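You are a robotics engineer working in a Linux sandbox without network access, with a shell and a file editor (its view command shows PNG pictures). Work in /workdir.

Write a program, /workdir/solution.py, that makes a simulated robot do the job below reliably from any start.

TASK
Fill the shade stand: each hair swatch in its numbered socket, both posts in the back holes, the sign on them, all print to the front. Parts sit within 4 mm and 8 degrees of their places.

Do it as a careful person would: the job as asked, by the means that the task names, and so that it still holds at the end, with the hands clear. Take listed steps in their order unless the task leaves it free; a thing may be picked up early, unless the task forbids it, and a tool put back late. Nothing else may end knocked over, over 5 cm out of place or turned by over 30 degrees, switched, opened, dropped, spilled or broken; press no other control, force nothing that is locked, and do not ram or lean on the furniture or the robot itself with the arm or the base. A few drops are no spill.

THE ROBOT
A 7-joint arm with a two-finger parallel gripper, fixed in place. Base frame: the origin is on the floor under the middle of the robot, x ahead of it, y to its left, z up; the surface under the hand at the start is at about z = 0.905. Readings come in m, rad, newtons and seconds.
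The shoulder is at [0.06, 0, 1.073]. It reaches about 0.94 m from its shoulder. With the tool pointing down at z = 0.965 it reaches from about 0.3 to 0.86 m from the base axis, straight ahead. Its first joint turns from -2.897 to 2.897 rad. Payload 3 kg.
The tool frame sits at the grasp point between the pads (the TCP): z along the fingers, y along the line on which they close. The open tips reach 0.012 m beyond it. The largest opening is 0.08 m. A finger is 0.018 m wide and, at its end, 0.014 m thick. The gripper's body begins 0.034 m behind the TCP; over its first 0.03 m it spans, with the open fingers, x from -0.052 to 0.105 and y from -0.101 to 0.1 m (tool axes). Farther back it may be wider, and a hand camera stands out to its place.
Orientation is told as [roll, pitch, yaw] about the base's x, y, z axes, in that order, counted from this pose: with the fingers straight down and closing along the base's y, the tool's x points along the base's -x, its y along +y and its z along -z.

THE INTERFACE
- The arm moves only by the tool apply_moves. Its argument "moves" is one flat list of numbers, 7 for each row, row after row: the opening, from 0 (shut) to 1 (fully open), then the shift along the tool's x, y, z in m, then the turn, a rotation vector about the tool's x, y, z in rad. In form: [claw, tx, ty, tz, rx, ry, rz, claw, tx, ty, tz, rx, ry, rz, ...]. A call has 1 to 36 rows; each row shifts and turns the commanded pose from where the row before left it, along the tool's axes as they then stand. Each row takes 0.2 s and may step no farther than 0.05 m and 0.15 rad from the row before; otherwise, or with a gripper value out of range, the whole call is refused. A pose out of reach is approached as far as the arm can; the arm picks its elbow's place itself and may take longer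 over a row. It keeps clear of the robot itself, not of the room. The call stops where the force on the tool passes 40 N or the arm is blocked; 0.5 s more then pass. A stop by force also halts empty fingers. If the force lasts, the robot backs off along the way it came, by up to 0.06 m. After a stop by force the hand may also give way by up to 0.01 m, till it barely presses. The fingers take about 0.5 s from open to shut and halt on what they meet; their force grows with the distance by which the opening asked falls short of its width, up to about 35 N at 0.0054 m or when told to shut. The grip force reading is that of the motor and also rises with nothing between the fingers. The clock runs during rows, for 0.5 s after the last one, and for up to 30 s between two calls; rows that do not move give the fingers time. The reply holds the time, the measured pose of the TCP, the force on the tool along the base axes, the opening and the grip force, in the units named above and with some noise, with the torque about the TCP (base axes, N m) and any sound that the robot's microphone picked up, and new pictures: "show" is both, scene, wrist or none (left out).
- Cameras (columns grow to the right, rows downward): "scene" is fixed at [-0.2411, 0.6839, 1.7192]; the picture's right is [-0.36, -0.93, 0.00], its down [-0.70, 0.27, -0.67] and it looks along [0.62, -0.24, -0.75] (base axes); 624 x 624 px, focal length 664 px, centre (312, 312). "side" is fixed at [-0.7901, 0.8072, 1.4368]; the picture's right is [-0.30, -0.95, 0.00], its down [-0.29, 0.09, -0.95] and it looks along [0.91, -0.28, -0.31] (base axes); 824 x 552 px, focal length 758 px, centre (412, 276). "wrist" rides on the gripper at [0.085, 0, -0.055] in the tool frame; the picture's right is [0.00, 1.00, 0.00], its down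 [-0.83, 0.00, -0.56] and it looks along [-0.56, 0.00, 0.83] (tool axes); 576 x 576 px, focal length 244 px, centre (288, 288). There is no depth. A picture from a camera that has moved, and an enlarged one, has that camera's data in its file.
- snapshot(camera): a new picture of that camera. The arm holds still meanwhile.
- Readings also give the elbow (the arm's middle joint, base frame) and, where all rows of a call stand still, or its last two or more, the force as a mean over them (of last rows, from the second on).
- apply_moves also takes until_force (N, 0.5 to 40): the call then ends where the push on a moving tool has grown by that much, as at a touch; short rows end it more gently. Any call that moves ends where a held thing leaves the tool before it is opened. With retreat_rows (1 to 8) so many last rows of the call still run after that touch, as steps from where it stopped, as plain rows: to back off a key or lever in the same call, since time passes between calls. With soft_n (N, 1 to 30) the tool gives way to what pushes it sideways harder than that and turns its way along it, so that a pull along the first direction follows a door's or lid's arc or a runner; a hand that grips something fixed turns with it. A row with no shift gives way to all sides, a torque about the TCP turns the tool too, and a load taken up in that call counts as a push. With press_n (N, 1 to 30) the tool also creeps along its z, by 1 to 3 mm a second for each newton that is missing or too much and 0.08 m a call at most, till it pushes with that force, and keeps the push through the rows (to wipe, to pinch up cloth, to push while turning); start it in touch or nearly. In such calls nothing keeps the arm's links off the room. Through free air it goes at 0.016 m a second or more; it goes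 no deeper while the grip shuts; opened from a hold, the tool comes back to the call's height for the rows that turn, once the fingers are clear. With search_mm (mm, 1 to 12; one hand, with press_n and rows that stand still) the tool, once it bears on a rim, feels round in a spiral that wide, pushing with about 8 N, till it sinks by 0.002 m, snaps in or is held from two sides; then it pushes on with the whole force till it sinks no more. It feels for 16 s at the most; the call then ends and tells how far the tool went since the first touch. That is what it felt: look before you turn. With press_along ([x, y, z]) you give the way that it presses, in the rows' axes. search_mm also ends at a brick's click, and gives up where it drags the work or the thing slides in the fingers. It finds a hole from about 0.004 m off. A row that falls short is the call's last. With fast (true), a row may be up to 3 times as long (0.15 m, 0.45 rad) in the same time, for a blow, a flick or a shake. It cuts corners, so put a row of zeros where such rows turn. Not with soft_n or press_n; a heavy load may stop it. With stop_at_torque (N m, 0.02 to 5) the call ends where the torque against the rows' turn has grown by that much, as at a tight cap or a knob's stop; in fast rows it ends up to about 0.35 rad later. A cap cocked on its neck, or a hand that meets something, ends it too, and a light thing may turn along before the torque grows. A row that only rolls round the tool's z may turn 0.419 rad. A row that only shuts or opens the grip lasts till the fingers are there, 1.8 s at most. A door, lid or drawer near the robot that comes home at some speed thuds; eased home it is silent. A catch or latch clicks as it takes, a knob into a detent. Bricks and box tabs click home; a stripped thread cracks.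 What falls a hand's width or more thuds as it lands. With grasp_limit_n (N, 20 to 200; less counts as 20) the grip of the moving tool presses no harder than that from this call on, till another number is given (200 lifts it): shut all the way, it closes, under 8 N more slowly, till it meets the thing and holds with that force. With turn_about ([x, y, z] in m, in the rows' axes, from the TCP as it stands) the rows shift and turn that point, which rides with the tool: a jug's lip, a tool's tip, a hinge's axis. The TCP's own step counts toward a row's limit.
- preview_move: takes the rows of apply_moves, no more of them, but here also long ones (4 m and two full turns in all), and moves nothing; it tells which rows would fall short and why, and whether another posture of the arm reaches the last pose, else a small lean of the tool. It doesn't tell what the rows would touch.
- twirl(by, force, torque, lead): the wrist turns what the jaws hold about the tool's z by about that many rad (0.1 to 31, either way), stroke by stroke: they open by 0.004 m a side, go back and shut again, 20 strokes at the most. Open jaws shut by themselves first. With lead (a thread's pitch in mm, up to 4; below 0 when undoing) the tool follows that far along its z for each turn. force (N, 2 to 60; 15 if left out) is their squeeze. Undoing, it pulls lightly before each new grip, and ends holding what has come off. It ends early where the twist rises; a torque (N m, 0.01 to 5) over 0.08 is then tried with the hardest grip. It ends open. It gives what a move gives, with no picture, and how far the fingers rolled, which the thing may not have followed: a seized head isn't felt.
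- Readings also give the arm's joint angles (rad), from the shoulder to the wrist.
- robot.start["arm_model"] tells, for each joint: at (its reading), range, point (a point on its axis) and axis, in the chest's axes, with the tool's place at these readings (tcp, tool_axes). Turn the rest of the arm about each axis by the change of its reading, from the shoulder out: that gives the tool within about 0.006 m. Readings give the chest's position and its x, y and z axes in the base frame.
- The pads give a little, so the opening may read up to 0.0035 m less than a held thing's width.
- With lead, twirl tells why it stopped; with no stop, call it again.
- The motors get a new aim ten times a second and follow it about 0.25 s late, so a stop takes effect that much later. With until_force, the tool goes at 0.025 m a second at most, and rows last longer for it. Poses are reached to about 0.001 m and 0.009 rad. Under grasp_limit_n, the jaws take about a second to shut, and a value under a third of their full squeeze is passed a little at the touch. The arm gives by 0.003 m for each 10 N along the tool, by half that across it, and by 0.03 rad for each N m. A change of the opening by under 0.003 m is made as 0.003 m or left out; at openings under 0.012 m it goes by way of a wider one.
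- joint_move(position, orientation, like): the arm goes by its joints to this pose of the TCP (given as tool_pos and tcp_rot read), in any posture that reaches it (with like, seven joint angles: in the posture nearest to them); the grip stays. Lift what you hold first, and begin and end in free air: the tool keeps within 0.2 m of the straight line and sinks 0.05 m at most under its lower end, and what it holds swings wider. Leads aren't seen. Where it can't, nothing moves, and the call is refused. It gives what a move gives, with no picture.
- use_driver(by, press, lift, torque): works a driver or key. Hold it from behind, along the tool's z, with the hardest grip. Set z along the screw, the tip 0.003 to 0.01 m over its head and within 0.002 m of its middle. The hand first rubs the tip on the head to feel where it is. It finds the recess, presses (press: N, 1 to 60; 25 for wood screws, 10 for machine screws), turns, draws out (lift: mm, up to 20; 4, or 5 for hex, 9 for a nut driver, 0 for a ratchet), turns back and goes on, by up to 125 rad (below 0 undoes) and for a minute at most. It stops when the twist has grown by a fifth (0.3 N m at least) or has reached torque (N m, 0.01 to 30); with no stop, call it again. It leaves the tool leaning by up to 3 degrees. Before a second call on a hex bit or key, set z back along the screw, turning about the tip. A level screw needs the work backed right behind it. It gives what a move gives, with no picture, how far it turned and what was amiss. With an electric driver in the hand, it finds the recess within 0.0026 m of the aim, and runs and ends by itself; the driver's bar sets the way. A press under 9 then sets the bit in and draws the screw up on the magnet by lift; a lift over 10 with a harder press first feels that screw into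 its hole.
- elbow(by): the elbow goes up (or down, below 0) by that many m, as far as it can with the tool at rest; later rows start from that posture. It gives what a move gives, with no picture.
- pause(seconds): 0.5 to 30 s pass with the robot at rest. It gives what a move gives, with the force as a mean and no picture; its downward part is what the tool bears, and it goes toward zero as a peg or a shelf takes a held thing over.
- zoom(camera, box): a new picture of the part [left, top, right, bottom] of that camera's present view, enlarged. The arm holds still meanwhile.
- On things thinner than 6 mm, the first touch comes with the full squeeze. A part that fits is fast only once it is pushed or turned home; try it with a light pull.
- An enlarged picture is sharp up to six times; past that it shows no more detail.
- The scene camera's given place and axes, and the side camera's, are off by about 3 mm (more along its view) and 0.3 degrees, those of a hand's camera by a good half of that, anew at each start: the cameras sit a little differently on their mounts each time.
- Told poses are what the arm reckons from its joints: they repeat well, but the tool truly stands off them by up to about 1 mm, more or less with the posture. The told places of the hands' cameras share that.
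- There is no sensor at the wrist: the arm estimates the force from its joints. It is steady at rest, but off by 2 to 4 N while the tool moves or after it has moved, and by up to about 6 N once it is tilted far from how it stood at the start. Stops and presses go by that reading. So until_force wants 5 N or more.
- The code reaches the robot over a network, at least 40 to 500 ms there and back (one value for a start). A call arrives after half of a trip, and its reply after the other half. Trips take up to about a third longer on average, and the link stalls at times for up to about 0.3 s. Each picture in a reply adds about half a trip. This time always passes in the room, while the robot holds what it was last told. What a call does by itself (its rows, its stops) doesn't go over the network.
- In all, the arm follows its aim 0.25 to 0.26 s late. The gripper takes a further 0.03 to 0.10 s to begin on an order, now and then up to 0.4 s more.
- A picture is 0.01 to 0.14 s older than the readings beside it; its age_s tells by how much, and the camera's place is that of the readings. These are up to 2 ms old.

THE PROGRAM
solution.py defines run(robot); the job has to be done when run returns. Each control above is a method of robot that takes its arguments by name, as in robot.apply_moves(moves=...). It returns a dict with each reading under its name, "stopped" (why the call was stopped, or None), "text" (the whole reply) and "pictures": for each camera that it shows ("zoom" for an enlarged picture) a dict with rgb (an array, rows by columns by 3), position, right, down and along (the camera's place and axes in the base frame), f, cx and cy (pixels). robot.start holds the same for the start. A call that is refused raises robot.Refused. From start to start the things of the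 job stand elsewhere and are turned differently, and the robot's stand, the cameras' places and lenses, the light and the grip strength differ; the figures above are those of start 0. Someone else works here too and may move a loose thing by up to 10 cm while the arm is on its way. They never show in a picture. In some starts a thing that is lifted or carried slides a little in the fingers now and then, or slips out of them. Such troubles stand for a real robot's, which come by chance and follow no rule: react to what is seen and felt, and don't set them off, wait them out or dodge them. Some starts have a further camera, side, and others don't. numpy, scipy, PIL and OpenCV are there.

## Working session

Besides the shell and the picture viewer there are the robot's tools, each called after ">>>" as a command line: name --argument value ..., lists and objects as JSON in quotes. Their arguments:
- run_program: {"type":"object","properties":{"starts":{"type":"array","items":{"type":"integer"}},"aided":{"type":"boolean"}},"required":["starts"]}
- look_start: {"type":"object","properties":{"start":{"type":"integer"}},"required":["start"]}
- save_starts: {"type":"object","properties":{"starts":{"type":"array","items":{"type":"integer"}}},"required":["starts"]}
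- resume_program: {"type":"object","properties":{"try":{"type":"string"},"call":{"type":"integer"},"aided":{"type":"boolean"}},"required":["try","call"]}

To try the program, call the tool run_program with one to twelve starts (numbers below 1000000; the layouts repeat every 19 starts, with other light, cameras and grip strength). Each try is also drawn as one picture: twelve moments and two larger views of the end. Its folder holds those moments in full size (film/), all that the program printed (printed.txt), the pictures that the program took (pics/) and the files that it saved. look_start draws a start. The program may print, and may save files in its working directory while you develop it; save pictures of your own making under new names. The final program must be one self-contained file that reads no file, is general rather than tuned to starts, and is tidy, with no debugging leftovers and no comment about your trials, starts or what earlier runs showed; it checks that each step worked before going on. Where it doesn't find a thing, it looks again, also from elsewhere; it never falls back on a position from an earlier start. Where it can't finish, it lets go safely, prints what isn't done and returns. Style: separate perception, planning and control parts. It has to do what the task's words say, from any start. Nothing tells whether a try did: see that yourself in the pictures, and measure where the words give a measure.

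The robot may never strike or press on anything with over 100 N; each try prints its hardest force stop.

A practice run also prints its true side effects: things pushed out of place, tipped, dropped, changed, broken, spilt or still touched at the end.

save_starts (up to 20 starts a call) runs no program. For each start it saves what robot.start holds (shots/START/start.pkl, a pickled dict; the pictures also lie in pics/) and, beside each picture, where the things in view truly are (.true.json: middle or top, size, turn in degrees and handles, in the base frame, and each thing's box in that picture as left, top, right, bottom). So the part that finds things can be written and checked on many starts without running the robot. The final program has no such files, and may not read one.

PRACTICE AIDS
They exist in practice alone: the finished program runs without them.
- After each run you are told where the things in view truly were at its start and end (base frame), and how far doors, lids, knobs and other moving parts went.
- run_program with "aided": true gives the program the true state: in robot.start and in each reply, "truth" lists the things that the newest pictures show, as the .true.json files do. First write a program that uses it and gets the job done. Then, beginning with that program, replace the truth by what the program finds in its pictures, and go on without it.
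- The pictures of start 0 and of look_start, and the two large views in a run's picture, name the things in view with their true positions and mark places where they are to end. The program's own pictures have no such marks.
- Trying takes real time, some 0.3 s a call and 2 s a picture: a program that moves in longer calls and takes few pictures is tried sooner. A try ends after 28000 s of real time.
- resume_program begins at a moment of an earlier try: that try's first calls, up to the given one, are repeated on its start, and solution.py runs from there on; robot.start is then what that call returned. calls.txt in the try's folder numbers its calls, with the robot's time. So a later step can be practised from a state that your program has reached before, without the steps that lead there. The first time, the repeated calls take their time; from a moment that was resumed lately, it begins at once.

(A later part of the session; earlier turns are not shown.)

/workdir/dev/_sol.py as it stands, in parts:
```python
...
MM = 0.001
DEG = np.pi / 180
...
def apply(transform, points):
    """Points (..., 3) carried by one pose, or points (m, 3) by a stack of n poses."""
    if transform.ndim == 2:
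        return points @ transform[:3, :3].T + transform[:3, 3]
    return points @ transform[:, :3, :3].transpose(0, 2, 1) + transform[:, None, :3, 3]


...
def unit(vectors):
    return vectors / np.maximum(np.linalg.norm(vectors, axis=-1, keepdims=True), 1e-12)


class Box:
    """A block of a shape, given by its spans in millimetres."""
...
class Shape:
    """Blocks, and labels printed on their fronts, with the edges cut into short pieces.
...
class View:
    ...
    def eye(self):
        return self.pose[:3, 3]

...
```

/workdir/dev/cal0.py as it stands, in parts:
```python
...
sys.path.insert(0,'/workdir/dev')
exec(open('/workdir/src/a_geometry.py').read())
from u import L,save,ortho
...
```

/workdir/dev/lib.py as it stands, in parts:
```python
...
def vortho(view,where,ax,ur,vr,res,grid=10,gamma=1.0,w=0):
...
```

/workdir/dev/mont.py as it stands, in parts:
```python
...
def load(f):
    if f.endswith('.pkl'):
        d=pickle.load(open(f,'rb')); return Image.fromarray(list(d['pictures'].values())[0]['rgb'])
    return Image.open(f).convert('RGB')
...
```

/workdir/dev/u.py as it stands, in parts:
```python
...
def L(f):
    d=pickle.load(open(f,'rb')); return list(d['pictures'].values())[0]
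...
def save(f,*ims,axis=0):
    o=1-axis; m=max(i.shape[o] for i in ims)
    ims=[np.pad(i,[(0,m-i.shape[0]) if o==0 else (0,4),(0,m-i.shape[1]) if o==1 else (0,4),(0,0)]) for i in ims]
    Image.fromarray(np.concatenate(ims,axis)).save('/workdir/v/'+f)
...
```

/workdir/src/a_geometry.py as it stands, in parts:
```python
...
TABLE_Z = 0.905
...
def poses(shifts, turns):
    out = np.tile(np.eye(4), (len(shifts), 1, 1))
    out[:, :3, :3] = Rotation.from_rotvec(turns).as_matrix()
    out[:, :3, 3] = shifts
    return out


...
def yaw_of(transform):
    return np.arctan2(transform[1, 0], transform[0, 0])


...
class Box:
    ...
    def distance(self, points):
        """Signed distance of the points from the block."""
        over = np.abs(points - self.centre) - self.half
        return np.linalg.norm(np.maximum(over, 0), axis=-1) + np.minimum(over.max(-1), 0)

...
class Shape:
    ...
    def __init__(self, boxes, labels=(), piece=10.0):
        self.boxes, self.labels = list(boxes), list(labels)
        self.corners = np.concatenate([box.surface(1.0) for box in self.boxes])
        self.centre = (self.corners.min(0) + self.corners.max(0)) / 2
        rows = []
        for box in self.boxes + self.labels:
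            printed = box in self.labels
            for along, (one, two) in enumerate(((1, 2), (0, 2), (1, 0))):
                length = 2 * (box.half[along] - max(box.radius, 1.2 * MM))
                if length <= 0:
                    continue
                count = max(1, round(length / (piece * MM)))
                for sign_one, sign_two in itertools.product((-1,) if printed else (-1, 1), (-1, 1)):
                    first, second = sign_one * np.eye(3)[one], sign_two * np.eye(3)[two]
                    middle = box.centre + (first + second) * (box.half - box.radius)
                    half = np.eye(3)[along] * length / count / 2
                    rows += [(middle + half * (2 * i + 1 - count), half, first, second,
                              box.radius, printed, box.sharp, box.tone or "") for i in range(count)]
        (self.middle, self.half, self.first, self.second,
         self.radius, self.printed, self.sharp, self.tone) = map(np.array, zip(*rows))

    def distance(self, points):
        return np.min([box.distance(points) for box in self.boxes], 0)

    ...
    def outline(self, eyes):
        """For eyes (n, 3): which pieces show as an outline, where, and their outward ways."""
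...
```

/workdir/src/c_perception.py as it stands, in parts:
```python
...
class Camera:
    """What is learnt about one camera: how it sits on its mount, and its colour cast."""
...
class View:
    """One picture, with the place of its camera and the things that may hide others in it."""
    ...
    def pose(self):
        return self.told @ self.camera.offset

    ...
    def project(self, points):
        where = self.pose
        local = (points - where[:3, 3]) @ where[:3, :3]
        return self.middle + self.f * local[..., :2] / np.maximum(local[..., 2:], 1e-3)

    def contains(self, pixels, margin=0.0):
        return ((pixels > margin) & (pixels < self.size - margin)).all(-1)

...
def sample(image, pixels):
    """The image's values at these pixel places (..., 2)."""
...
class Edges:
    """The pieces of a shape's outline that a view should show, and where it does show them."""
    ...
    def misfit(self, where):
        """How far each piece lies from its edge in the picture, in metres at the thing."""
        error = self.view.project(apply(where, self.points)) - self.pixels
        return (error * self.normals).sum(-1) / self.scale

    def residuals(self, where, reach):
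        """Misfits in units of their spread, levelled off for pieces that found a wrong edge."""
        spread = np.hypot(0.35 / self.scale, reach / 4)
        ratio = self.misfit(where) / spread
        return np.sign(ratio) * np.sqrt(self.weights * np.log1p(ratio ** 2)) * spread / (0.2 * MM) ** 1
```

View /workdir/v/a.png

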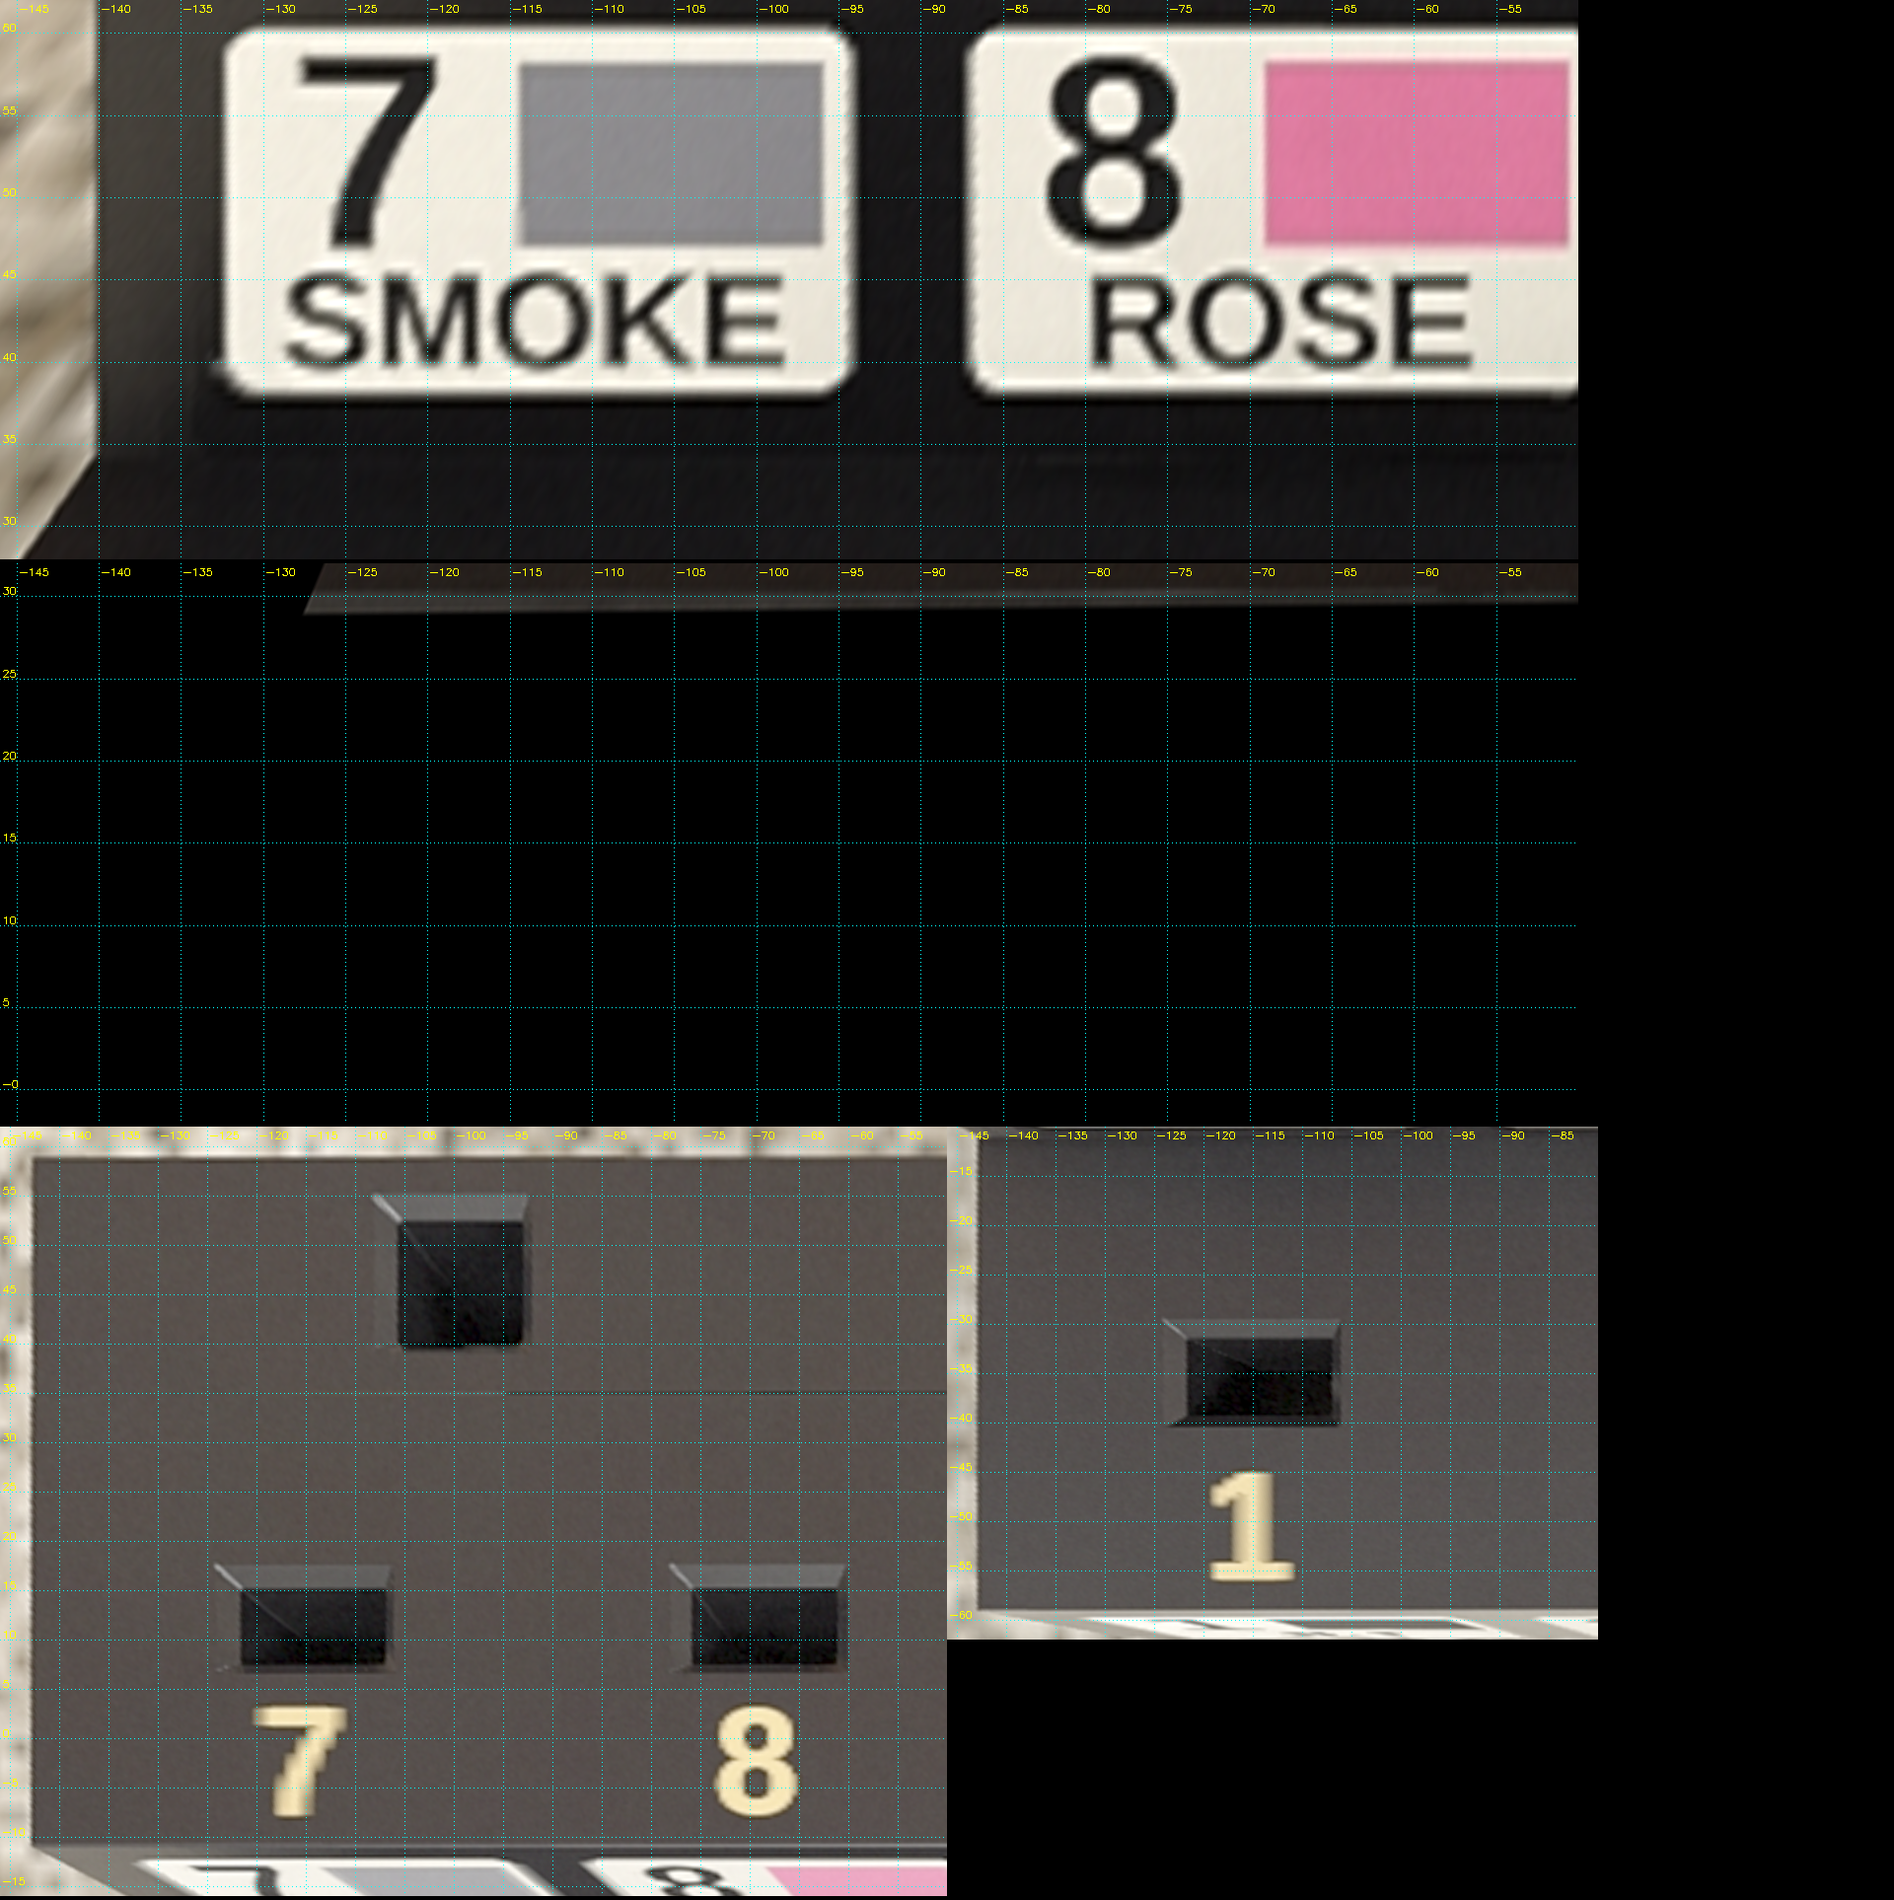

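```bash
cd /workdir/dev; cat > cal2.py <<'EOF'
from lib import *
D='/workdir/runs/005_start1/'
cam=Camera()
views={f.split('/')[-1][:-4]:View(L(f),cam) for f in sorted(glob.glob(D+'cal*z?.pkl'))}
W0=pose((0.445,0.374,0.905),(0,0,-45*DEG))
cols=(np.arange(6)-2.5)*46
def build(p):
    r,hw,z0,z1,z2,z3,h1,h2,l1,l2=p
    return Shape([Box((-143, 143), (-59, r), (0, h1), "dark"), Box((-143, 143), (r, 59), (0, h2), "dark")],
      [Box((c-hw,c+hw),(y,y),zz,'white') for c in cols for y,zz in ((-59-l1,(z0,z1)),(r-l2,(z2,z3)))],piece=16)
p=np.array([-11.5,19.5,3,26.5,33,56.5,30,60,0.01,0.02]); x=np.array([0.79,-0.94,0.75,-0.1,2.3,-1.2,0.65,-0.54,-2.2,0.9])
def setx(x):
    cam.offset=pose(x[:3]*MM,x[3:6]*MM); return W0@pose(x[6:9]*MM,(0,0,x[9]*MM))
for reach in (3,2,1.5,1,0.7,0.7):
    W=setx(x); sh=build(p); E=[Edges(v,sh,W,reach*MM) for v in views.values()]
    J=np.stack([(build(p+1e-3*np.eye(len(p))[i]).middle-sh.middle)/1e-3 for i in range(len(p))],-1)
    P0=[e.points.copy() for e in E]; I=[np.linalg.norm(e.points[:,None]-sh.middle,axis=-1).argmin(1) for e in E]
    def f(y):
        W=setx(y[:10])
        for e,p0,i in zip(E,P0,I): e.points=p0+J[i]@y[10:]
        return np.concatenate([e.residuals(W,reach*MM) for e in E]+[y[10:]*0.05,[(p[7]+y[17]-60)*100]])
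    y=least_squares(f,np.r_[x,p*0]).x; f(y); x=y[:10]; p=p+y[10:]; W=setx(x)
    m=np.concatenate([e.misfit(W)[e.weights>0.5] for e in E])*1000
    print(reach,x,p,len(m),np.median(m).round(3),np.median(abs(m)).round(3))
pickle.dump((cam.offset,W),open('cal5.pkl','wb'))
c=vortho(views['cal0z0'],W,(0,1),(-126,-88),(2,60),0.08,2,w=60,gamma=.6)
c2=vortho(views['cal9z0'],W,(0,1),(-126,-88),(2,60),0.08,2,w=60,gamma=.6)
c3=vortho(views['cal5z0'],W,(0,1),(-126,-88),(2,60),0.08,2,w=60,gamma=.6)
d=vortho(views['cal0z0'],W,(0,1),(-126,-100),(-60,-20),0.08,2,w=30,gamma=.6)
save('a.png',c,c2,c3,d,axis=1)
EOF
python3 cal2.py
```

```text
3 [ 0.89  -0.803  0.498  0.112  2.176 -1.735  0.62  -0.472 -2.085  1.612] [-10.97   19.261   3.623  27.123  35.181  54.715  30.232  59.999   0.258   0.685] 418 0.006 0.101
2 [ 0.942 -1.057  0.622 -0.611  2.036 -1.58   0.597 -0.513 -2.187  1.376] [-10.925  19.319   3.083  26.583  34.963  57.53   30.193  60.      0.164   0.577] 486 0.001 0.097
1.5 [ 0.87  -1.086  0.65  -0.673  2.233 -1.523  0.608 -0.517 -2.215  1.311] [-10.918  19.323   3.083  26.583  35.062  57.507  30.19   60.     -0.325   0.626] 449 0.008 0.094
1 [ 0.894 -1.158  0.687 -0.878  2.119 -1.338  0.61  -0.534 -2.253  1.077] [-10.903  19.339   3.049  26.549  35.004  57.569  30.181  60.      0.081   0.607] 460 -0.003 0.086
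0.7 [ 0.918 -1.148  0.69  -0.838  1.988 -1.166  0.621 -0.537 -2.261  0.865] [-10.899  19.314   3.071  26.571  35.039  57.765  30.179  60.      0.13    0.633] 454 0.0 0.079
0.7 [ 0.902 -1.148  0.69  -0.848  2.044 -1.188  0.621 -0.535 -2.259  0.885] [-10.898  19.328   3.072  26.572  35.014  57.723  30.18   60.     -0.358   0.621] 456 -0.0 0.082
```

View /workdir/v/a.png

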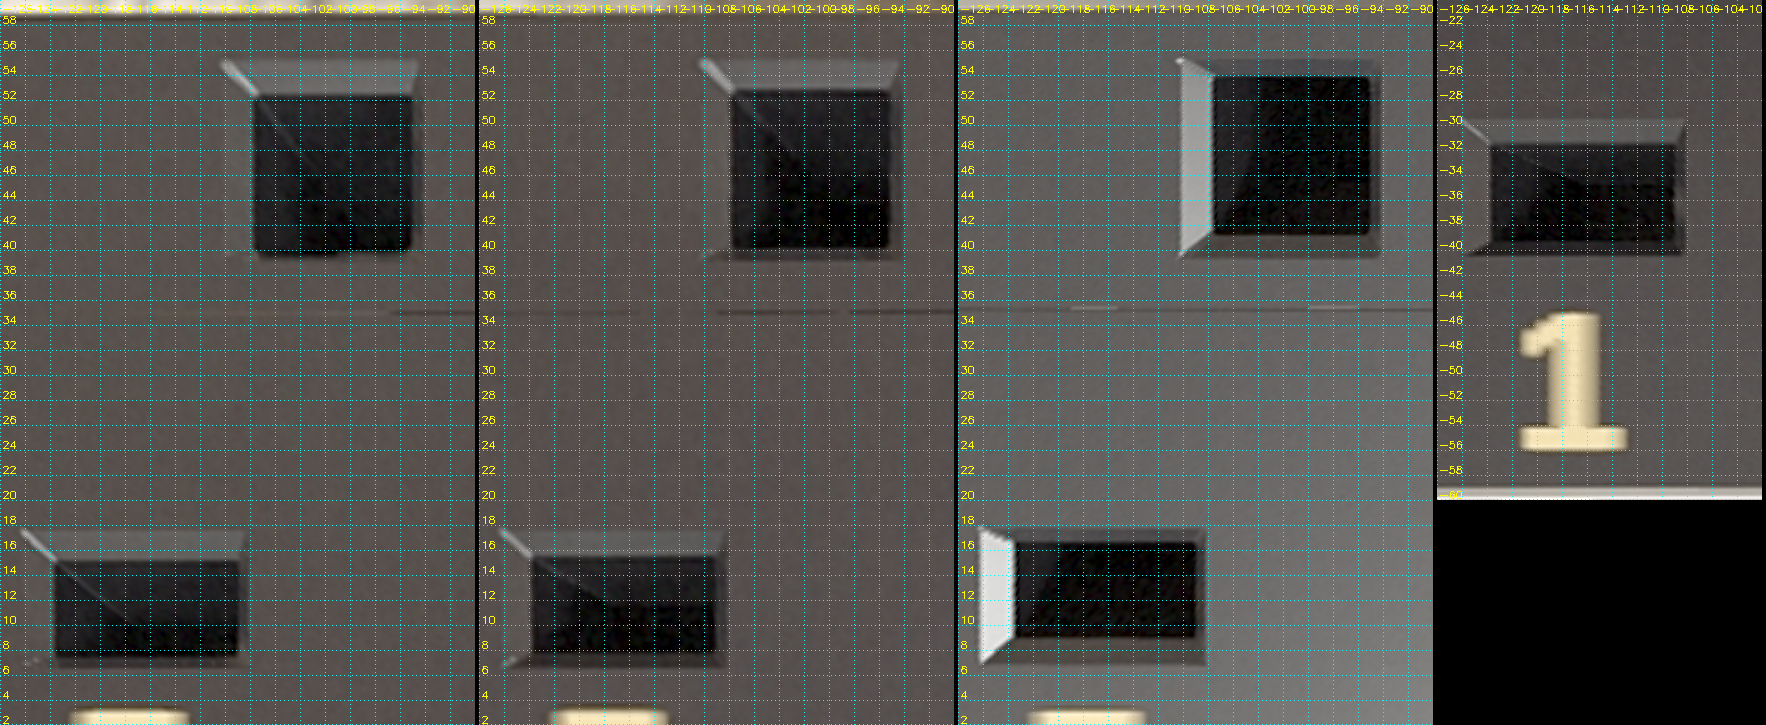

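```bash
cd /workdir/dev; cat > col.py <<'EOF'
from lib import *
def feats(rgb):
    b=cv2.GaussianBlur(rgb,(0,0),1.0)
    Yv=b.mean(-1); sat=(b.max(-1)-b.min(-1))/(b.max(-1)+1)
    lo,hi=np.percentile(Yv,(55,95)); m=(Yv>lo)&(Yv<hi)&(sat<0.35)&(b.max(-1)<250)
    w=np.median(b[m]/Yv[m][:,None],0); ref=np.percentile(Yv,75)
    n=b/w; s=n.sum(-1)+15
    return w,ref,n.mean(-1)/ref,(n[...,0]-n[...,1])/s,((n[...,0]+n[...,1])/2-n[...,2])/s
ims=[]
for s in range(19):
    d=pickle.load(open(f'/workdir/shots/{s}/start.pkl','rb'))
    T={}
    for f in glob.glob(f'/workdir/shots/{s}/pics/*.true.json'):
        for t in json.load(open(f))['things']: T[t['name']]=t
    out=[]
    for cam in ('scene','wrist'):
        v=View(d['pictures'][cam],Camera()); w,ref,l,r,y=feats(v.rgb)
        vals=[]
        for n,du in (('green hair swatch',0.022),('black hair swatch',-0.022)):
            t=T[n]; W=pose(t['centre'][:2]+[0.905],(0,0,t['yaw']*DEG))@pose((du,0.044,0))
            P=apply(W,np.array([(u,vv,22) for u in (-84,-44,0,44,84) for vv in (-62,-26,26,62)])*MM); q=v.project(P); q=q[v.contains(q)]
            if len(q)>5: vals.append(np.round([np.median(sample(a.astype(np.float32),q)) for a in (l,r,y)],2))
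        t=T['black shade sign']; W=pose(t['centre'],(0,0,t['yaw']*DEG)); q=v.project(apply(W,np.array([(u,0,25) for u in range(-100,101,20)])*MM))
        out.append(f'{cam} w{w.round(2)} {ref:.0f} sign {np.median(sample(l.astype(np.float32),q)):.2f} wood {" ".join(map(str,vals))}')
    print(s,' | '.join(out))
EOF
python3 col.py
```

```text
0 scene w[1.07 1.02 0.91] 159 sign 0.19 wood [0.75 0.05 0.11] [0.6  0.05 0.12] | wrist w[1.01 1.   0.98] 187 sign 0.16 wood [0.57 0.06 0.12]
1 scene w[1.04 1.01 0.95] 165 sign 0.18 wood [0.69 0.05 0.11] [0.7  0.06 0.11] | wrist w[1.05 1.01 0.95] 198 sign 0.19 wood [0.63 0.06 0.12]
2 scene w[1.05 1.02 0.93] 171 sign 0.19 wood [0.63 0.05 0.11] [0.69 0.06 0.12] | wrist w[1.03 1.02 0.96] 187 sign 0.21 wood [0.58 0.06 0.12] [0.59 0.02 0.02]
3 scene w[1.05 1.01 0.94] 159 sign 0.17 wood [0.77 0.04 0.1 ] [0.68 0.06 0.13] | wrist w[1.04 1.01 0.96] 164 sign 0.21 wood [0.63 0.04 0.09]
4 scene w[1.05 1.02 0.93] 163 sign 0.21 wood [0.77 0.04 0.08] [0.68 0.05 0.1 ] | wrist w[1.05 1.01 0.95] 174 sign 0.18 wood [0.66 0.05 0.12]
5 scene w[1.05 1.01 0.94] 180 sign 0.18 wood [0.59 0.05 0.11] [0.72 0.06 0.12] | wrist w[1.08 1.   0.92] 165 sign 0.19 wood [0.66 0.05 0.11] [0.51 0.05 0.08]
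6 scene w[1.06 1.   0.94] 168 sign 0.15 wood [0.62 0.06 0.12] [0.59 0.06 0.12] | wrist w[1.01 1.01 0.98] 194 sign 0.16 wood [0.6  0.06 0.12]
7 scene w[1.07 1.02 0.91] 169 sign 0.21 wood [0.74 0.04 0.1 ] [0.78 0.06 0.11] | wrist w[1.05 1.01 0.94] 190 sign 0.21 wood [0.74 0.05 0.11] [0.71 0.05 0.11]
8 scene w[1.06 1.02 0.92] 162 sign 0.19 wood [0.64 0.04 0.09] [0.62 0.05 0.1 ] | wrist w[1.08 1.   0.92] 187 sign 0.18 wood [0.7  0.05 0.11] [0.62 0.03 0.06]
9 scene w[1.08 1.01 0.92] 168 sign 0.21 wood [0.71 0.05 0.11] [0.79 0.06 0.12] | wrist w[1.06 1.01 0.94] 180 sign 0.22 wood [0.62 0.06 0.11] [0.8  0.03 0.06]
10 scene w[1.05 1.01 0.94] 187 sign 0.19 wood [0.74 0.05 0.11] [0.64 0.06 0.12] | wrist w[1.06 1.   0.94] 228 sign 0.20 wood [0.65 0.06 0.12]
11 scene w[1.06 1.01 0.93] 171 sign 0.18 wood [0.66 0.05 0.11] [0.8  0.05 0.12] | wrist w[1.06 1.01 0.93] 159 sign 0.18 wood [0.61 0.06 0.12] [0.74 0.04 0.08]
12 scene w[1.06 1.02 0.92] 195 sign 0.16 wood [0.54 0.06 0.12] [0.67 0.06 0.12] | wrist w[1.1  1.01 0.89] 172 sign 0.21 wood [0.69 0.05 0.11] [0.53 0.02 0.02]
13 scene w[1.07 1.   0.94] 186 sign 0.34 wood [0.71 0.05 0.1 ] [0.68 0.05 0.1 ] | wrist w[1.05 1.01 0.94] 174 sign 0.23 wood [0.85 0.05 0.11] [0.71 0.05 0.11]
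14 scene w[1.05 1.   0.95] 180 sign 0.36 wood [0.68 0.05 0.1 ] [0.59 0.05 0.09] | wrist w[1.03 1.01 0.96] 166 sign 0.17 wood [0.66 0.06 0.09]
15 scene w[1.05 1.01 0.94] 176 sign 0.19 wood [0.69 0.04 0.11] [0.38 0.06 0.12] | wrist w[1.03 1.   0.97] 178 sign 0.20 wood [0.63 0.06 0.13]
16 scene w[1.06 1.02 0.92] 159 sign 0.17 wood [0.47 0.05 0.11] [0.83 0.04 0.08] | wrist w[1.11 0.99 0.9 ] 182 sign 0.19 wood [0.49 0.06 0.12] [0.75 0.05 0.11]
17 scene w[1.07 1.01 0.91] 170 sign 0.25 wood [0.66 0.05 0.11] [0.75 0.06 0.1 ] | wrist w[1.02 1.01 0.97] 194 sign 0.19 wood [0.69 0.05 0.12] [0.74 0.05 0.11]
18 scene w[1.04 1.01 0.95] 166 sign 0.19 wood [0.55 0.06 0.11] [0.77 0.05 0.11] | wrist w[1.06 1.   0.94] 171 sign 0.24 wood [0.63 0.06 0.12] [0.64 0.04 0.07]
```

```bash
cd /workdir; python3 - <<'EOF'
s=open('src/a_geometry.py').read()
s=s.replace("""        (self.middle, self.half, self.first, self.second,
         self.radius, self.printed, self.sharp, self.tone) = map(np.array, zip(*rows))
""","""        rows = [row for row in rows if row[5] or self.distance(
            row[0] + (row[2] + row[3]) * (row[4] + 0.3 * MM)) > 0]
        (self.middle, self.half, self.first, self.second,
         self.radius, self.printed, self.sharp, self.tone) = map(np.array, zip(*rows))
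""")
open('src/a_geometry.py','w').write(s)
EOF
cat > src/b_shapes.py <<'EOF'
# Every thing has x to its right, y to its back and z up, with its print facing -y.
STAND_COLUMNS = (np.arange(6) - 2.5) * 46
STAND = Shape(
    [Box((-143, 143), (-59, -11), (0, 30), "dark"), Box((-143, 143), (-11, 59), (0, 60), "dark")],
    [Box((x - 19.3, x + 19.3), (-11.6, -11.6), (35, 57.7), "white") for x in STAND_COLUMNS],
    piece=16)
HOLDER = Shape([Box((-88, 88), (-66, -22), (0, 22), "wood"), Box((-88, 88), (22, 66), (0, 22), "wood"),
                Box((-88, 88), (-22, 22), (0, 5), "wood")], piece=16)
SIGN = Shape([Box((-125, 125), (-11, 11), (0, 50), "dark")], piece=14)
EOF
cat > src/d_search.py <<'EOF'
def colour_features(view):
    """Brightness, redness and yellowness of each pixel, free of exposure and colour cast."""
    if "features" not in view.maps:
        smooth = cv2.GaussianBlur(view.rgb, (0, 0), 1.0)
        grey = smooth.mean(-1)
        if view.camera.white is None:
            low, high = np.percentile(grey, (55, 95))
            pale = (grey > low) & (grey < high) & (smooth.min(-1) > 0.65 * smooth.max(-1))
            view.camera.white = np.median(smooth[pale] / grey[pale, None], 0)
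        red, green, blue = np.moveaxis(smooth / view.camera.white, -1, 0)
        total = red + green + blue + 15
        view.maps["features"] = (grey / np.percentile(grey, 75), (red - green) / total,
                                 ((red + green) / 2 - blue) / total)
    return view.maps["features"]


def ramp(values, zero, one):
    return np.clip((values - zero) / (one - zero), 0, 1)


def tone_map(view, tone):
    """How much each pixel looks like that material, from 0 to 1."""
    if tone not in view.maps:
        bright, red, yellow = colour_features(view)
        if tone == "dark":
            out = ramp(bright, 0.55, 0.35) * ramp(np.hypot(red, yellow), 0.12, 0.07)
        elif tone == "wood":
            out = (ramp(yellow, 0.04, 0.075) * ramp(yellow, 0.21, 0.16) * ramp(bright, 0.15, 0.3)
                   * ramp(np.abs(red - 0.47 * yellow), 0.04, 0.02))
        view.maps[tone] = out.astype(np.float32)
    return view.maps[tone]


class Silhouette:
    """Scores many poses of a shape at once: its material inside the outline, and not outside."""

    def __init__(self, shape, views, pitch, halo):
        self.shape, self.views, self.halo = shape, views, halo
        self.inside = []
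        for box in shape.boxes:
            counts = np.maximum(np.round(2 * box.half / pitch), 1)
            ticks = [(np.arange(n) + 0.5) / n * 2 - 1 for n in counts]
            points = box.centre + np.stack(np.meshgrid(*ticks), -1).reshape(-1, 3) * box.half
            self.inside.append((box.tone, points))

    def fill(self, candidates, view):
        total = sum(self.read(view, tone, apply(candidates, points)).sum(1) for tone, points in self.inside)
        return total / sum(len(points) for _, points in self.inside)

    def spill(self, candidates, view):
        eyes = np.einsum("nji,nj->ni", candidates[:, :3, :3], view.eye - candidates[:, :3, 3])
        shown, points, outward = self.shape.outline(eyes)
        shown &= ~self.shape.printed
        world = apply(candidates, points + outward * self.halo)
        values = np.zeros(shown.shape)
        for tone in {box.tone for box in self.shape.boxes}:
            pieces = self.shape.tone == tone
            values[:, pieces] = self.read(view, tone, world[:, pieces])
        return (values * shown).sum(1) / np.maximum(shown.sum(1), 1)

    @staticmethod
    def read(view, tone, points):
        pixels = view.project(points)
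        return sample(tone_map(view, tone), pixels) * view.contains(pixels)

    def score(self, candidates, quick=False):
        out = np.zeros(len(candidates))
        for start in range(0, len(candidates), 4000):
            part = slice(start, start + 4000)
            for view in self.views:
                out[part] += self.fill(candidates[part], view)
                if not quick:
                    out[part] -= self.spill(candidates[part], view)
        return out / len(self.views)


def distinct(shape, candidates, scores, count, apart):
    """The best candidates whose corners lie apart from those of all better ones."""
    corners = apply(candidates, shape.corners[::3])
    scores, chosen = scores.copy(), []
    while len(chosen) < count and np.isfinite(scores.max()):
        chosen.append(scores.argmax())
        scores[np.linalg.norm(corners - corners[chosen[-1]], axis=-1).max(1) < apart] = -np.inf
    return chosen


def climb(score, shape, seeds, shift, turn, rounds=7, brood=40):
    """Improves each seed by ever smaller random steps, with these spreads along the base axes."""
    random = np.random.default_rng(0)
    seeds, rows = seeds.copy(), np.arange(len(seeds))
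    for size in 0.72 ** np.arange(rounds):
        steps = random.normal(size=(brood, 6)) * np.r_[shift, turn] * size
        steps[0] = 0
        centres = apply(seeds, shape.centre[None])
        tries = np.repeat(seeds[:, None], brood, 1)
        tries[..., :3, 3] -= centres
        tries = poses(steps[:, :3], steps[:, 3:]) @ tries
        tries[..., :3, 3] += centres
        scores = score(tries.reshape(-1, 4, 4)).reshape(len(seeds), brood)
        seeds, best = tries[rows, scores.argmax(1)], scores.max(1)
    return seeds, best


def find_standing(shape, views, centre, span, count):
    """Likely poses of a shape that stands on the counter within `span` of `centre`, best first."""
    ticks = np.arange(-span, span, 10 * MM)
    spots = np.stack(np.meshgrid(centre[0] + ticks, centre[1] + ticks, [TABLE_Z]), -1).reshape(-1, 3)
    tone = shape.boxes[0].tone
    seen = sum(Silhouette.read(view, tone, spots + Z * shape.centre[2]) for view in views)
    spots = spots[seen > 0.25 * len(views)]
    if not len(spots):
        return []
    yaws = np.arange(0, 2 * np.pi, 7.5 * DEG)
    candidates = poses(np.repeat(spots, len(yaws), 0), np.tile(yaws, len(spots))[:, None] * Z)
    rough = Silhouette(shape, views, 45 * MM, 12 * MM)
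    candidates = candidates[np.argsort(-rough.score(candidates, quick=True))[:12000]]
    seeds = candidates[distinct(shape, candidates, rough.score(candidates), 12 * count, 25 * MM)]
    fine = Silhouette(shape, views, 20 * MM, 5 * MM)
    seeds, scores = climb(fine.score, shape, seeds, (8 * MM, 8 * MM, 0), (0, 0, 4 * DEG))
    return [(scores[i], seeds[i]) for i in distinct(shape, seeds, scores, count, 25 * MM)]


EOF
cd dev; cat > t_coarse.py <<'EOF'
from lib import *
def truth(s):
    T={}
    for f in glob.glob(f'/workdir/shots/{s}/pics/*.true.json'):
        for t in json.load(open(f))['things']: T[t['name']]=t
    return T
def fmt(r): return ' '.join(f'[{sc:.2f} {W[0,3]:.3f} {W[1,3]:.3f} {yaw_of(W)/DEG:.0f}]' for sc,W in r)
for s in map(int,sys.argv[1:]):
    d=pickle.load(open(f'/workdir/shots/{s}/start.pkl','rb')); T=truth(s)
    t0=time.time()
    vs=[View(d['pictures'][c],Camera()) for c in ('scene','wrist')]
    r=find_standing(STAND,vs,(0,0),0.9,3)
    print(s,'stand',fmt(r),T.get('black shade stand',{}).get('centre'),round(time.time()-t0,1))
    r=find_standing(STAND,vs[:1],(0,0),0.9,3)
    print('   scene only',fmt(r))
EOF
python3 t_coarse.py $(seq 0 18)
```

```text
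0 stand [0.52 0.458 0.520 -45] [0.47 0.484 0.517 -45] [0.45 0.492 0.486 -45] None 2.9
   scene only [0.59 0.450 0.523 -45] [0.57 0.574 -0.100 -123] [0.52 0.581 -0.096 -138]
1 stand [0.57 0.452 0.376 -44] [0.54 0.433 0.396 -44] [0.44 0.396 0.428 -43] [0.445, 0.374, 0.935] 2.7
   scene only [0.62 0.445 0.383 -44] [0.57 0.562 -0.241 -122] [0.52 0.571 -0.263 -92]
2 stand [0.56 0.404 0.423 -44] [0.48 0.601 0.658 -136] [0.46 0.390 0.445 -42] None 2.7
   scene only [0.62 0.405 0.414 -45] [0.54 0.398 0.438 -44] [0.53 0.252 -0.047 94]
3 stand [0.54 0.415 0.477 -44] [0.48 0.635 0.646 -47] [0.48 0.404 0.502 -44] [0.409, 0.48, 0.935] 2.7
   scene only [0.55 0.409 0.478 -44] [0.50 0.425 0.462 -46] [0.49 0.692 0.610 -61]
4 stand [0.55 0.350 0.486 -45] [0.51 0.371 0.466 -45] [0.45 0.326 0.533 -45] [0.339, 0.48, 0.935] 2.9
   scene only [0.60 0.351 0.485 -45] [0.51 0.536 0.702 -78] [0.51 0.538 0.677 -79]
5 stand [0.48 0.512 0.461 -41] [0.43 0.488 0.480 -42] [0.43 0.722 0.639 3] None 2.7
   scene only [0.56 0.527 0.451 -45] [0.50 0.493 0.487 -44] [0.49 0.199 0.045 124]
6 stand [0.52 0.421 0.340 -45] [0.47 0.699 0.445 -49] [0.46 0.703 0.419 -29] None 2.8
   scene only [0.57 0.705 0.443 -50] [0.55 0.706 0.427 -39] [0.55 0.703 0.423 -30]
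7 stand [0.56 0.488 0.420 -45] [0.50 0.508 0.400 -46] [0.47 0.714 0.665 -144] None 2.8
   scene only [0.62 0.489 0.421 -45] [0.51 0.732 0.562 -71] [0.51 0.697 0.648 -135]
8 stand [0.52 0.382 0.533 -45] [0.50 0.402 0.513 -45] [0.45 0.361 0.555 -45] None 2.9
   scene only [0.61 0.397 0.517 -46] [0.49 0.655 0.644 -68] [0.48 0.359 0.557 -45]
9 stand [0.52 0.489 0.486 -43] [0.47 0.469 0.505 -44] [0.44 0.509 0.466 -45] None 3.0
   scene only [0.61 0.486 0.470 -45] [0.52 0.718 0.620 -56] [0.52 0.105 0.085 2]
10 stand [0.53 0.538 0.721 -135] [0.51 0.346 0.495 -45] [0.47 0.324 0.504 -42] [0.339, 0.48, 0.935] 2.9
   scene only [0.55 0.529 0.711 -133] [0.55 0.336 0.494 -43] [0.51 0.357 0.514 134]
11 stand [0.56 0.412 0.416 -43] [0.47 0.436 0.396 -44] [0.47 0.382 0.449 -45] [0.409, 0.409, 0.935] 2.9
   scene only [0.63 0.414 0.417 -44] [0.56 0.382 0.450 -45] [0.55 0.436 0.397 -45]
12 stand [0.50 0.387 0.470 -45] [0.47 0.540 0.696 -54] [0.46 0.341 0.362 -45] None 2.9
   scene only [0.56 0.329 0.375 -46] [0.54 0.383 0.455 -44] [0.48 0.352 0.504 -45]
13 stand [0.53 0.410 0.483 -45] [0.47 0.388 0.505 -45] [0.46 0.433 0.460 -45] [0.409, 0.48, 0.935] 3.1
   scene only [0.56 0.391 0.503 135] [0.51 0.410 0.482 -45] [0.50 0.908 -0.375 46]
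14 stand [0.45 0.628 0.706 -57] [0.43 0.625 -0.089 -75] [0.42 0.637 0.704 -49] [0.409, 0.551, 0.935] 3.1
   scene only [0.55 0.616 0.723 -49] [0.54 -0.018 0.338 -178] [0.53 -0.021 0.350 -168]
15 stand [0.51 0.422 0.553 -44] [0.50 0.452 0.526 -46] [0.46 0.647 0.755 -135] None 3.0
   scene only [0.56 0.420 0.556 -44] [0.55 0.697 -0.152 160] [0.52 0.680 -0.127 179]
16 stand [0.52 0.344 0.436 -46] [0.47 0.354 0.407 -46] [0.46 0.532 0.659 -140] None 2.8
   scene only [0.59 0.344 0.436 -46] [0.51 0.322 0.460 -45] [0.50 0.357 0.409 -46]
17 stand [0.58 0.444 0.457 -45] [0.49 0.464 0.437 -46] [0.46 0.409 0.505 -44] [0.445, 0.445, 0.935] 2.7
   scene only [0.66 0.444 0.458 -44] [0.64 0.236 0.042 -2] [0.61 0.692 0.601 -69]
18 stand [0.55 0.448 0.388 -45] [0.48 0.475 0.362 -45] [0.46 0.679 0.589 17] [0.445, 0.374, 0.935] 2.9
   scene only [0.58 0.449 0.400 -45] [0.51 0.426 0.424 -45] [0.49 0.685 0.593 44]
```

```bash
cd /workdir; python3 - <<'EOF'
s=open('src/d_search.py').read()
s=s.replace("""        view.maps[tone] = out""","""        elif tone == "white":
            out = ramp(bright, 0.3, 0.6)
        view.maps[tone] = out""")
s=s.replace("""            points = box.centre + np.stack(np.meshgrid(*ticks), -1).reshape(-1, 3) * box.half
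""","""            ticks[2] = [1.0] if shape.labels else ticks[2]
            points = box.centre + np.stack(np.meshgrid(*ticks), -1).reshape(-1, 3) * box.half
""")
s=s.replace("""        return total / sum(len(points) for _, points in self.inside)
""","""        total /= sum(len(points) for _, points in self.inside)
        if self.shape.labels:
            labels = apply(candidates, np.array([label.centre for label in self.shape.labels]))
            facing = (unit(labels[:, 0] - view.eye) * candidates[:, :3, 1]).sum(-1) > 0.1
            total *= 1 + 0.5 * facing * self.read(view, "white", labels).mean(1)
        return total
""")
open('src/d_search.py','w').write(s)
EOF
cd dev; python3 t_coarse.py $(seq 0 18)
```

```text
0 stand [0.92 0.446 0.519 -45] [0.85 0.466 0.492 -46] [0.73 0.426 0.539 -45] None 2.4
   scene only [1.12 0.447 0.518 -45] [1.02 0.427 0.538 -45] [0.92 0.464 0.500 -45]
1 stand [1.02 0.446 0.375 -45] [0.86 0.424 0.398 -45] [0.78 0.473 0.349 -45] [0.445, 0.374, 0.935] 2.5
   scene only [1.08 0.449 0.374 -45] [0.96 0.427 0.395 -45] [0.84 0.396 0.427 -45]
2 stand [1.08 0.405 0.419 -44] [0.90 0.380 0.433 -45] [0.89 0.427 0.399 -44] None 2.6
   scene only [1.15 0.406 0.419 -44] [1.04 0.426 0.400 -44] [0.94 0.452 0.367 -48]
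3 stand [1.09 0.403 0.480 -45] [0.91 0.431 0.453 -46] [0.83 0.381 0.507 -45] [0.409, 0.48, 0.935] 2.5
   scene only [1.16 0.405 0.464 -45] [0.98 0.429 0.440 -46] [0.87 0.366 0.505 -45]
4 stand [1.00 0.343 0.482 -46] [0.89 0.364 0.461 -45] [0.81 0.321 0.505 -46] [0.339, 0.48, 0.935] 2.6
   scene only [1.10 0.349 0.483 -45] [1.01 0.368 0.463 -46] [0.90 0.328 0.506 -45]
5 stand [0.94 0.513 0.453 -43] [0.82 0.549 0.422 -45] [0.80 0.483 0.481 -43] None 2.7
   scene only [1.05 0.517 0.453 -44] [0.98 0.539 0.432 -45] [0.89 0.484 0.392 -45]
6 stand [0.95 0.413 0.342 -45] [0.86 0.437 0.311 -47] [0.75 0.365 0.266 -42] None 2.7
   scene only [0.97 0.410 0.337 -46] [0.86 0.437 0.312 -47] [0.83 0.368 0.260 -40]
7 stand [1.08 0.480 0.411 -46] [0.93 0.503 0.387 -45] [0.90 0.465 0.431 -44] None 2.7
   scene only [1.17 0.487 0.413 -45] [1.06 0.505 0.394 -45] [0.98 0.464 0.436 -45]
8 stand [1.01 0.365 0.521 -46] [0.99 0.387 0.499 -45] [0.88 0.347 0.539 -46] None 2.8
   scene only [1.16 0.394 0.509 -45] [0.93 0.427 0.476 -45] [0.88 0.432 0.459 -50]
9 stand [1.10 0.483 0.481 -44] [0.92 0.506 0.456 -45] [0.91 0.447 0.505 -45] None 2.8
   scene only [1.17 0.489 0.476 -45] [1.00 0.507 0.458 -44] [0.93 0.453 0.510 -45]
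10 stand [1.01 0.329 0.479 -45] [0.85 0.306 0.501 -45] [0.75 0.357 0.454 -47] [0.339, 0.48, 0.935] 2.8
   scene only [1.06 0.325 0.479 -46] [0.90 0.296 0.508 -45] [0.82 0.346 0.457 -45]
11 stand [1.09 0.405 0.414 -45] [0.93 0.430 0.386 -45] [0.89 0.385 0.430 -44] [0.409, 0.409, 0.935] 2.6
   scene only [1.11 0.405 0.414 -45] [1.01 0.431 0.387 -44] [0.89 0.373 0.445 -45]
12 stand [0.93 0.371 0.452 -45] [0.80 0.339 0.484 -44] [0.67 0.318 0.505 -44] None 2.6
   scene only [0.99 0.376 0.452 -45] [0.85 0.397 0.431 -45] [0.80 0.341 0.486 -45]
13 stand [0.80 0.410 0.483 -45] [0.73 0.390 0.504 -45] [0.62 0.436 0.458 -44] [0.409, 0.48, 0.935] 2.7
   scene only [0.69 0.736 -0.174 -157] [0.69 0.725 -0.168 -147] [0.62 0.696 -0.218 -102]
14 stand [0.71 0.410 0.545 -45] [0.61 0.598 -0.023 -117] [0.59 0.375 0.584 -43] [0.409, 0.551, 0.935] 2.6
   scene only [0.77 0.681 0.023 133] [0.70 0.700 0.002 137] [0.68 0.598 0.713 -58]
15 stand [0.91 0.415 0.550 -45] [0.81 0.453 0.510 -45] [0.69 0.385 0.581 -45] None 2.3
   scene only [1.10 0.425 0.542 -45] [1.01 0.404 0.564 -45] [0.94 0.385 0.581 -45]
16 stand [1.04 0.334 0.418 -45] [0.87 0.356 0.402 -45] [0.84 0.312 0.441 -44] None 2.3
   scene only [1.14 0.344 0.424 -45] [0.90 0.311 0.441 -46] [0.88 0.304 0.463 -45]
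17 stand [1.05 0.445 0.448 -45] [0.89 0.428 0.470 -43] [0.86 0.474 0.419 -46] [0.445, 0.445, 0.935] 2.4
   scene only [1.06 0.441 0.455 -45] [0.99 0.463 0.434 -45] [0.90 0.495 0.409 -45]
18 stand [1.09 0.440 0.388 -46] [0.89 0.419 0.407 -44] [0.89 0.462 0.360 -44] [0.445, 0.374, 0.935] 2.3
   scene only [1.15 0.448 0.387 -45] [0.95 0.482 0.352 -45] [0.89 0.402 0.300 -41]
```

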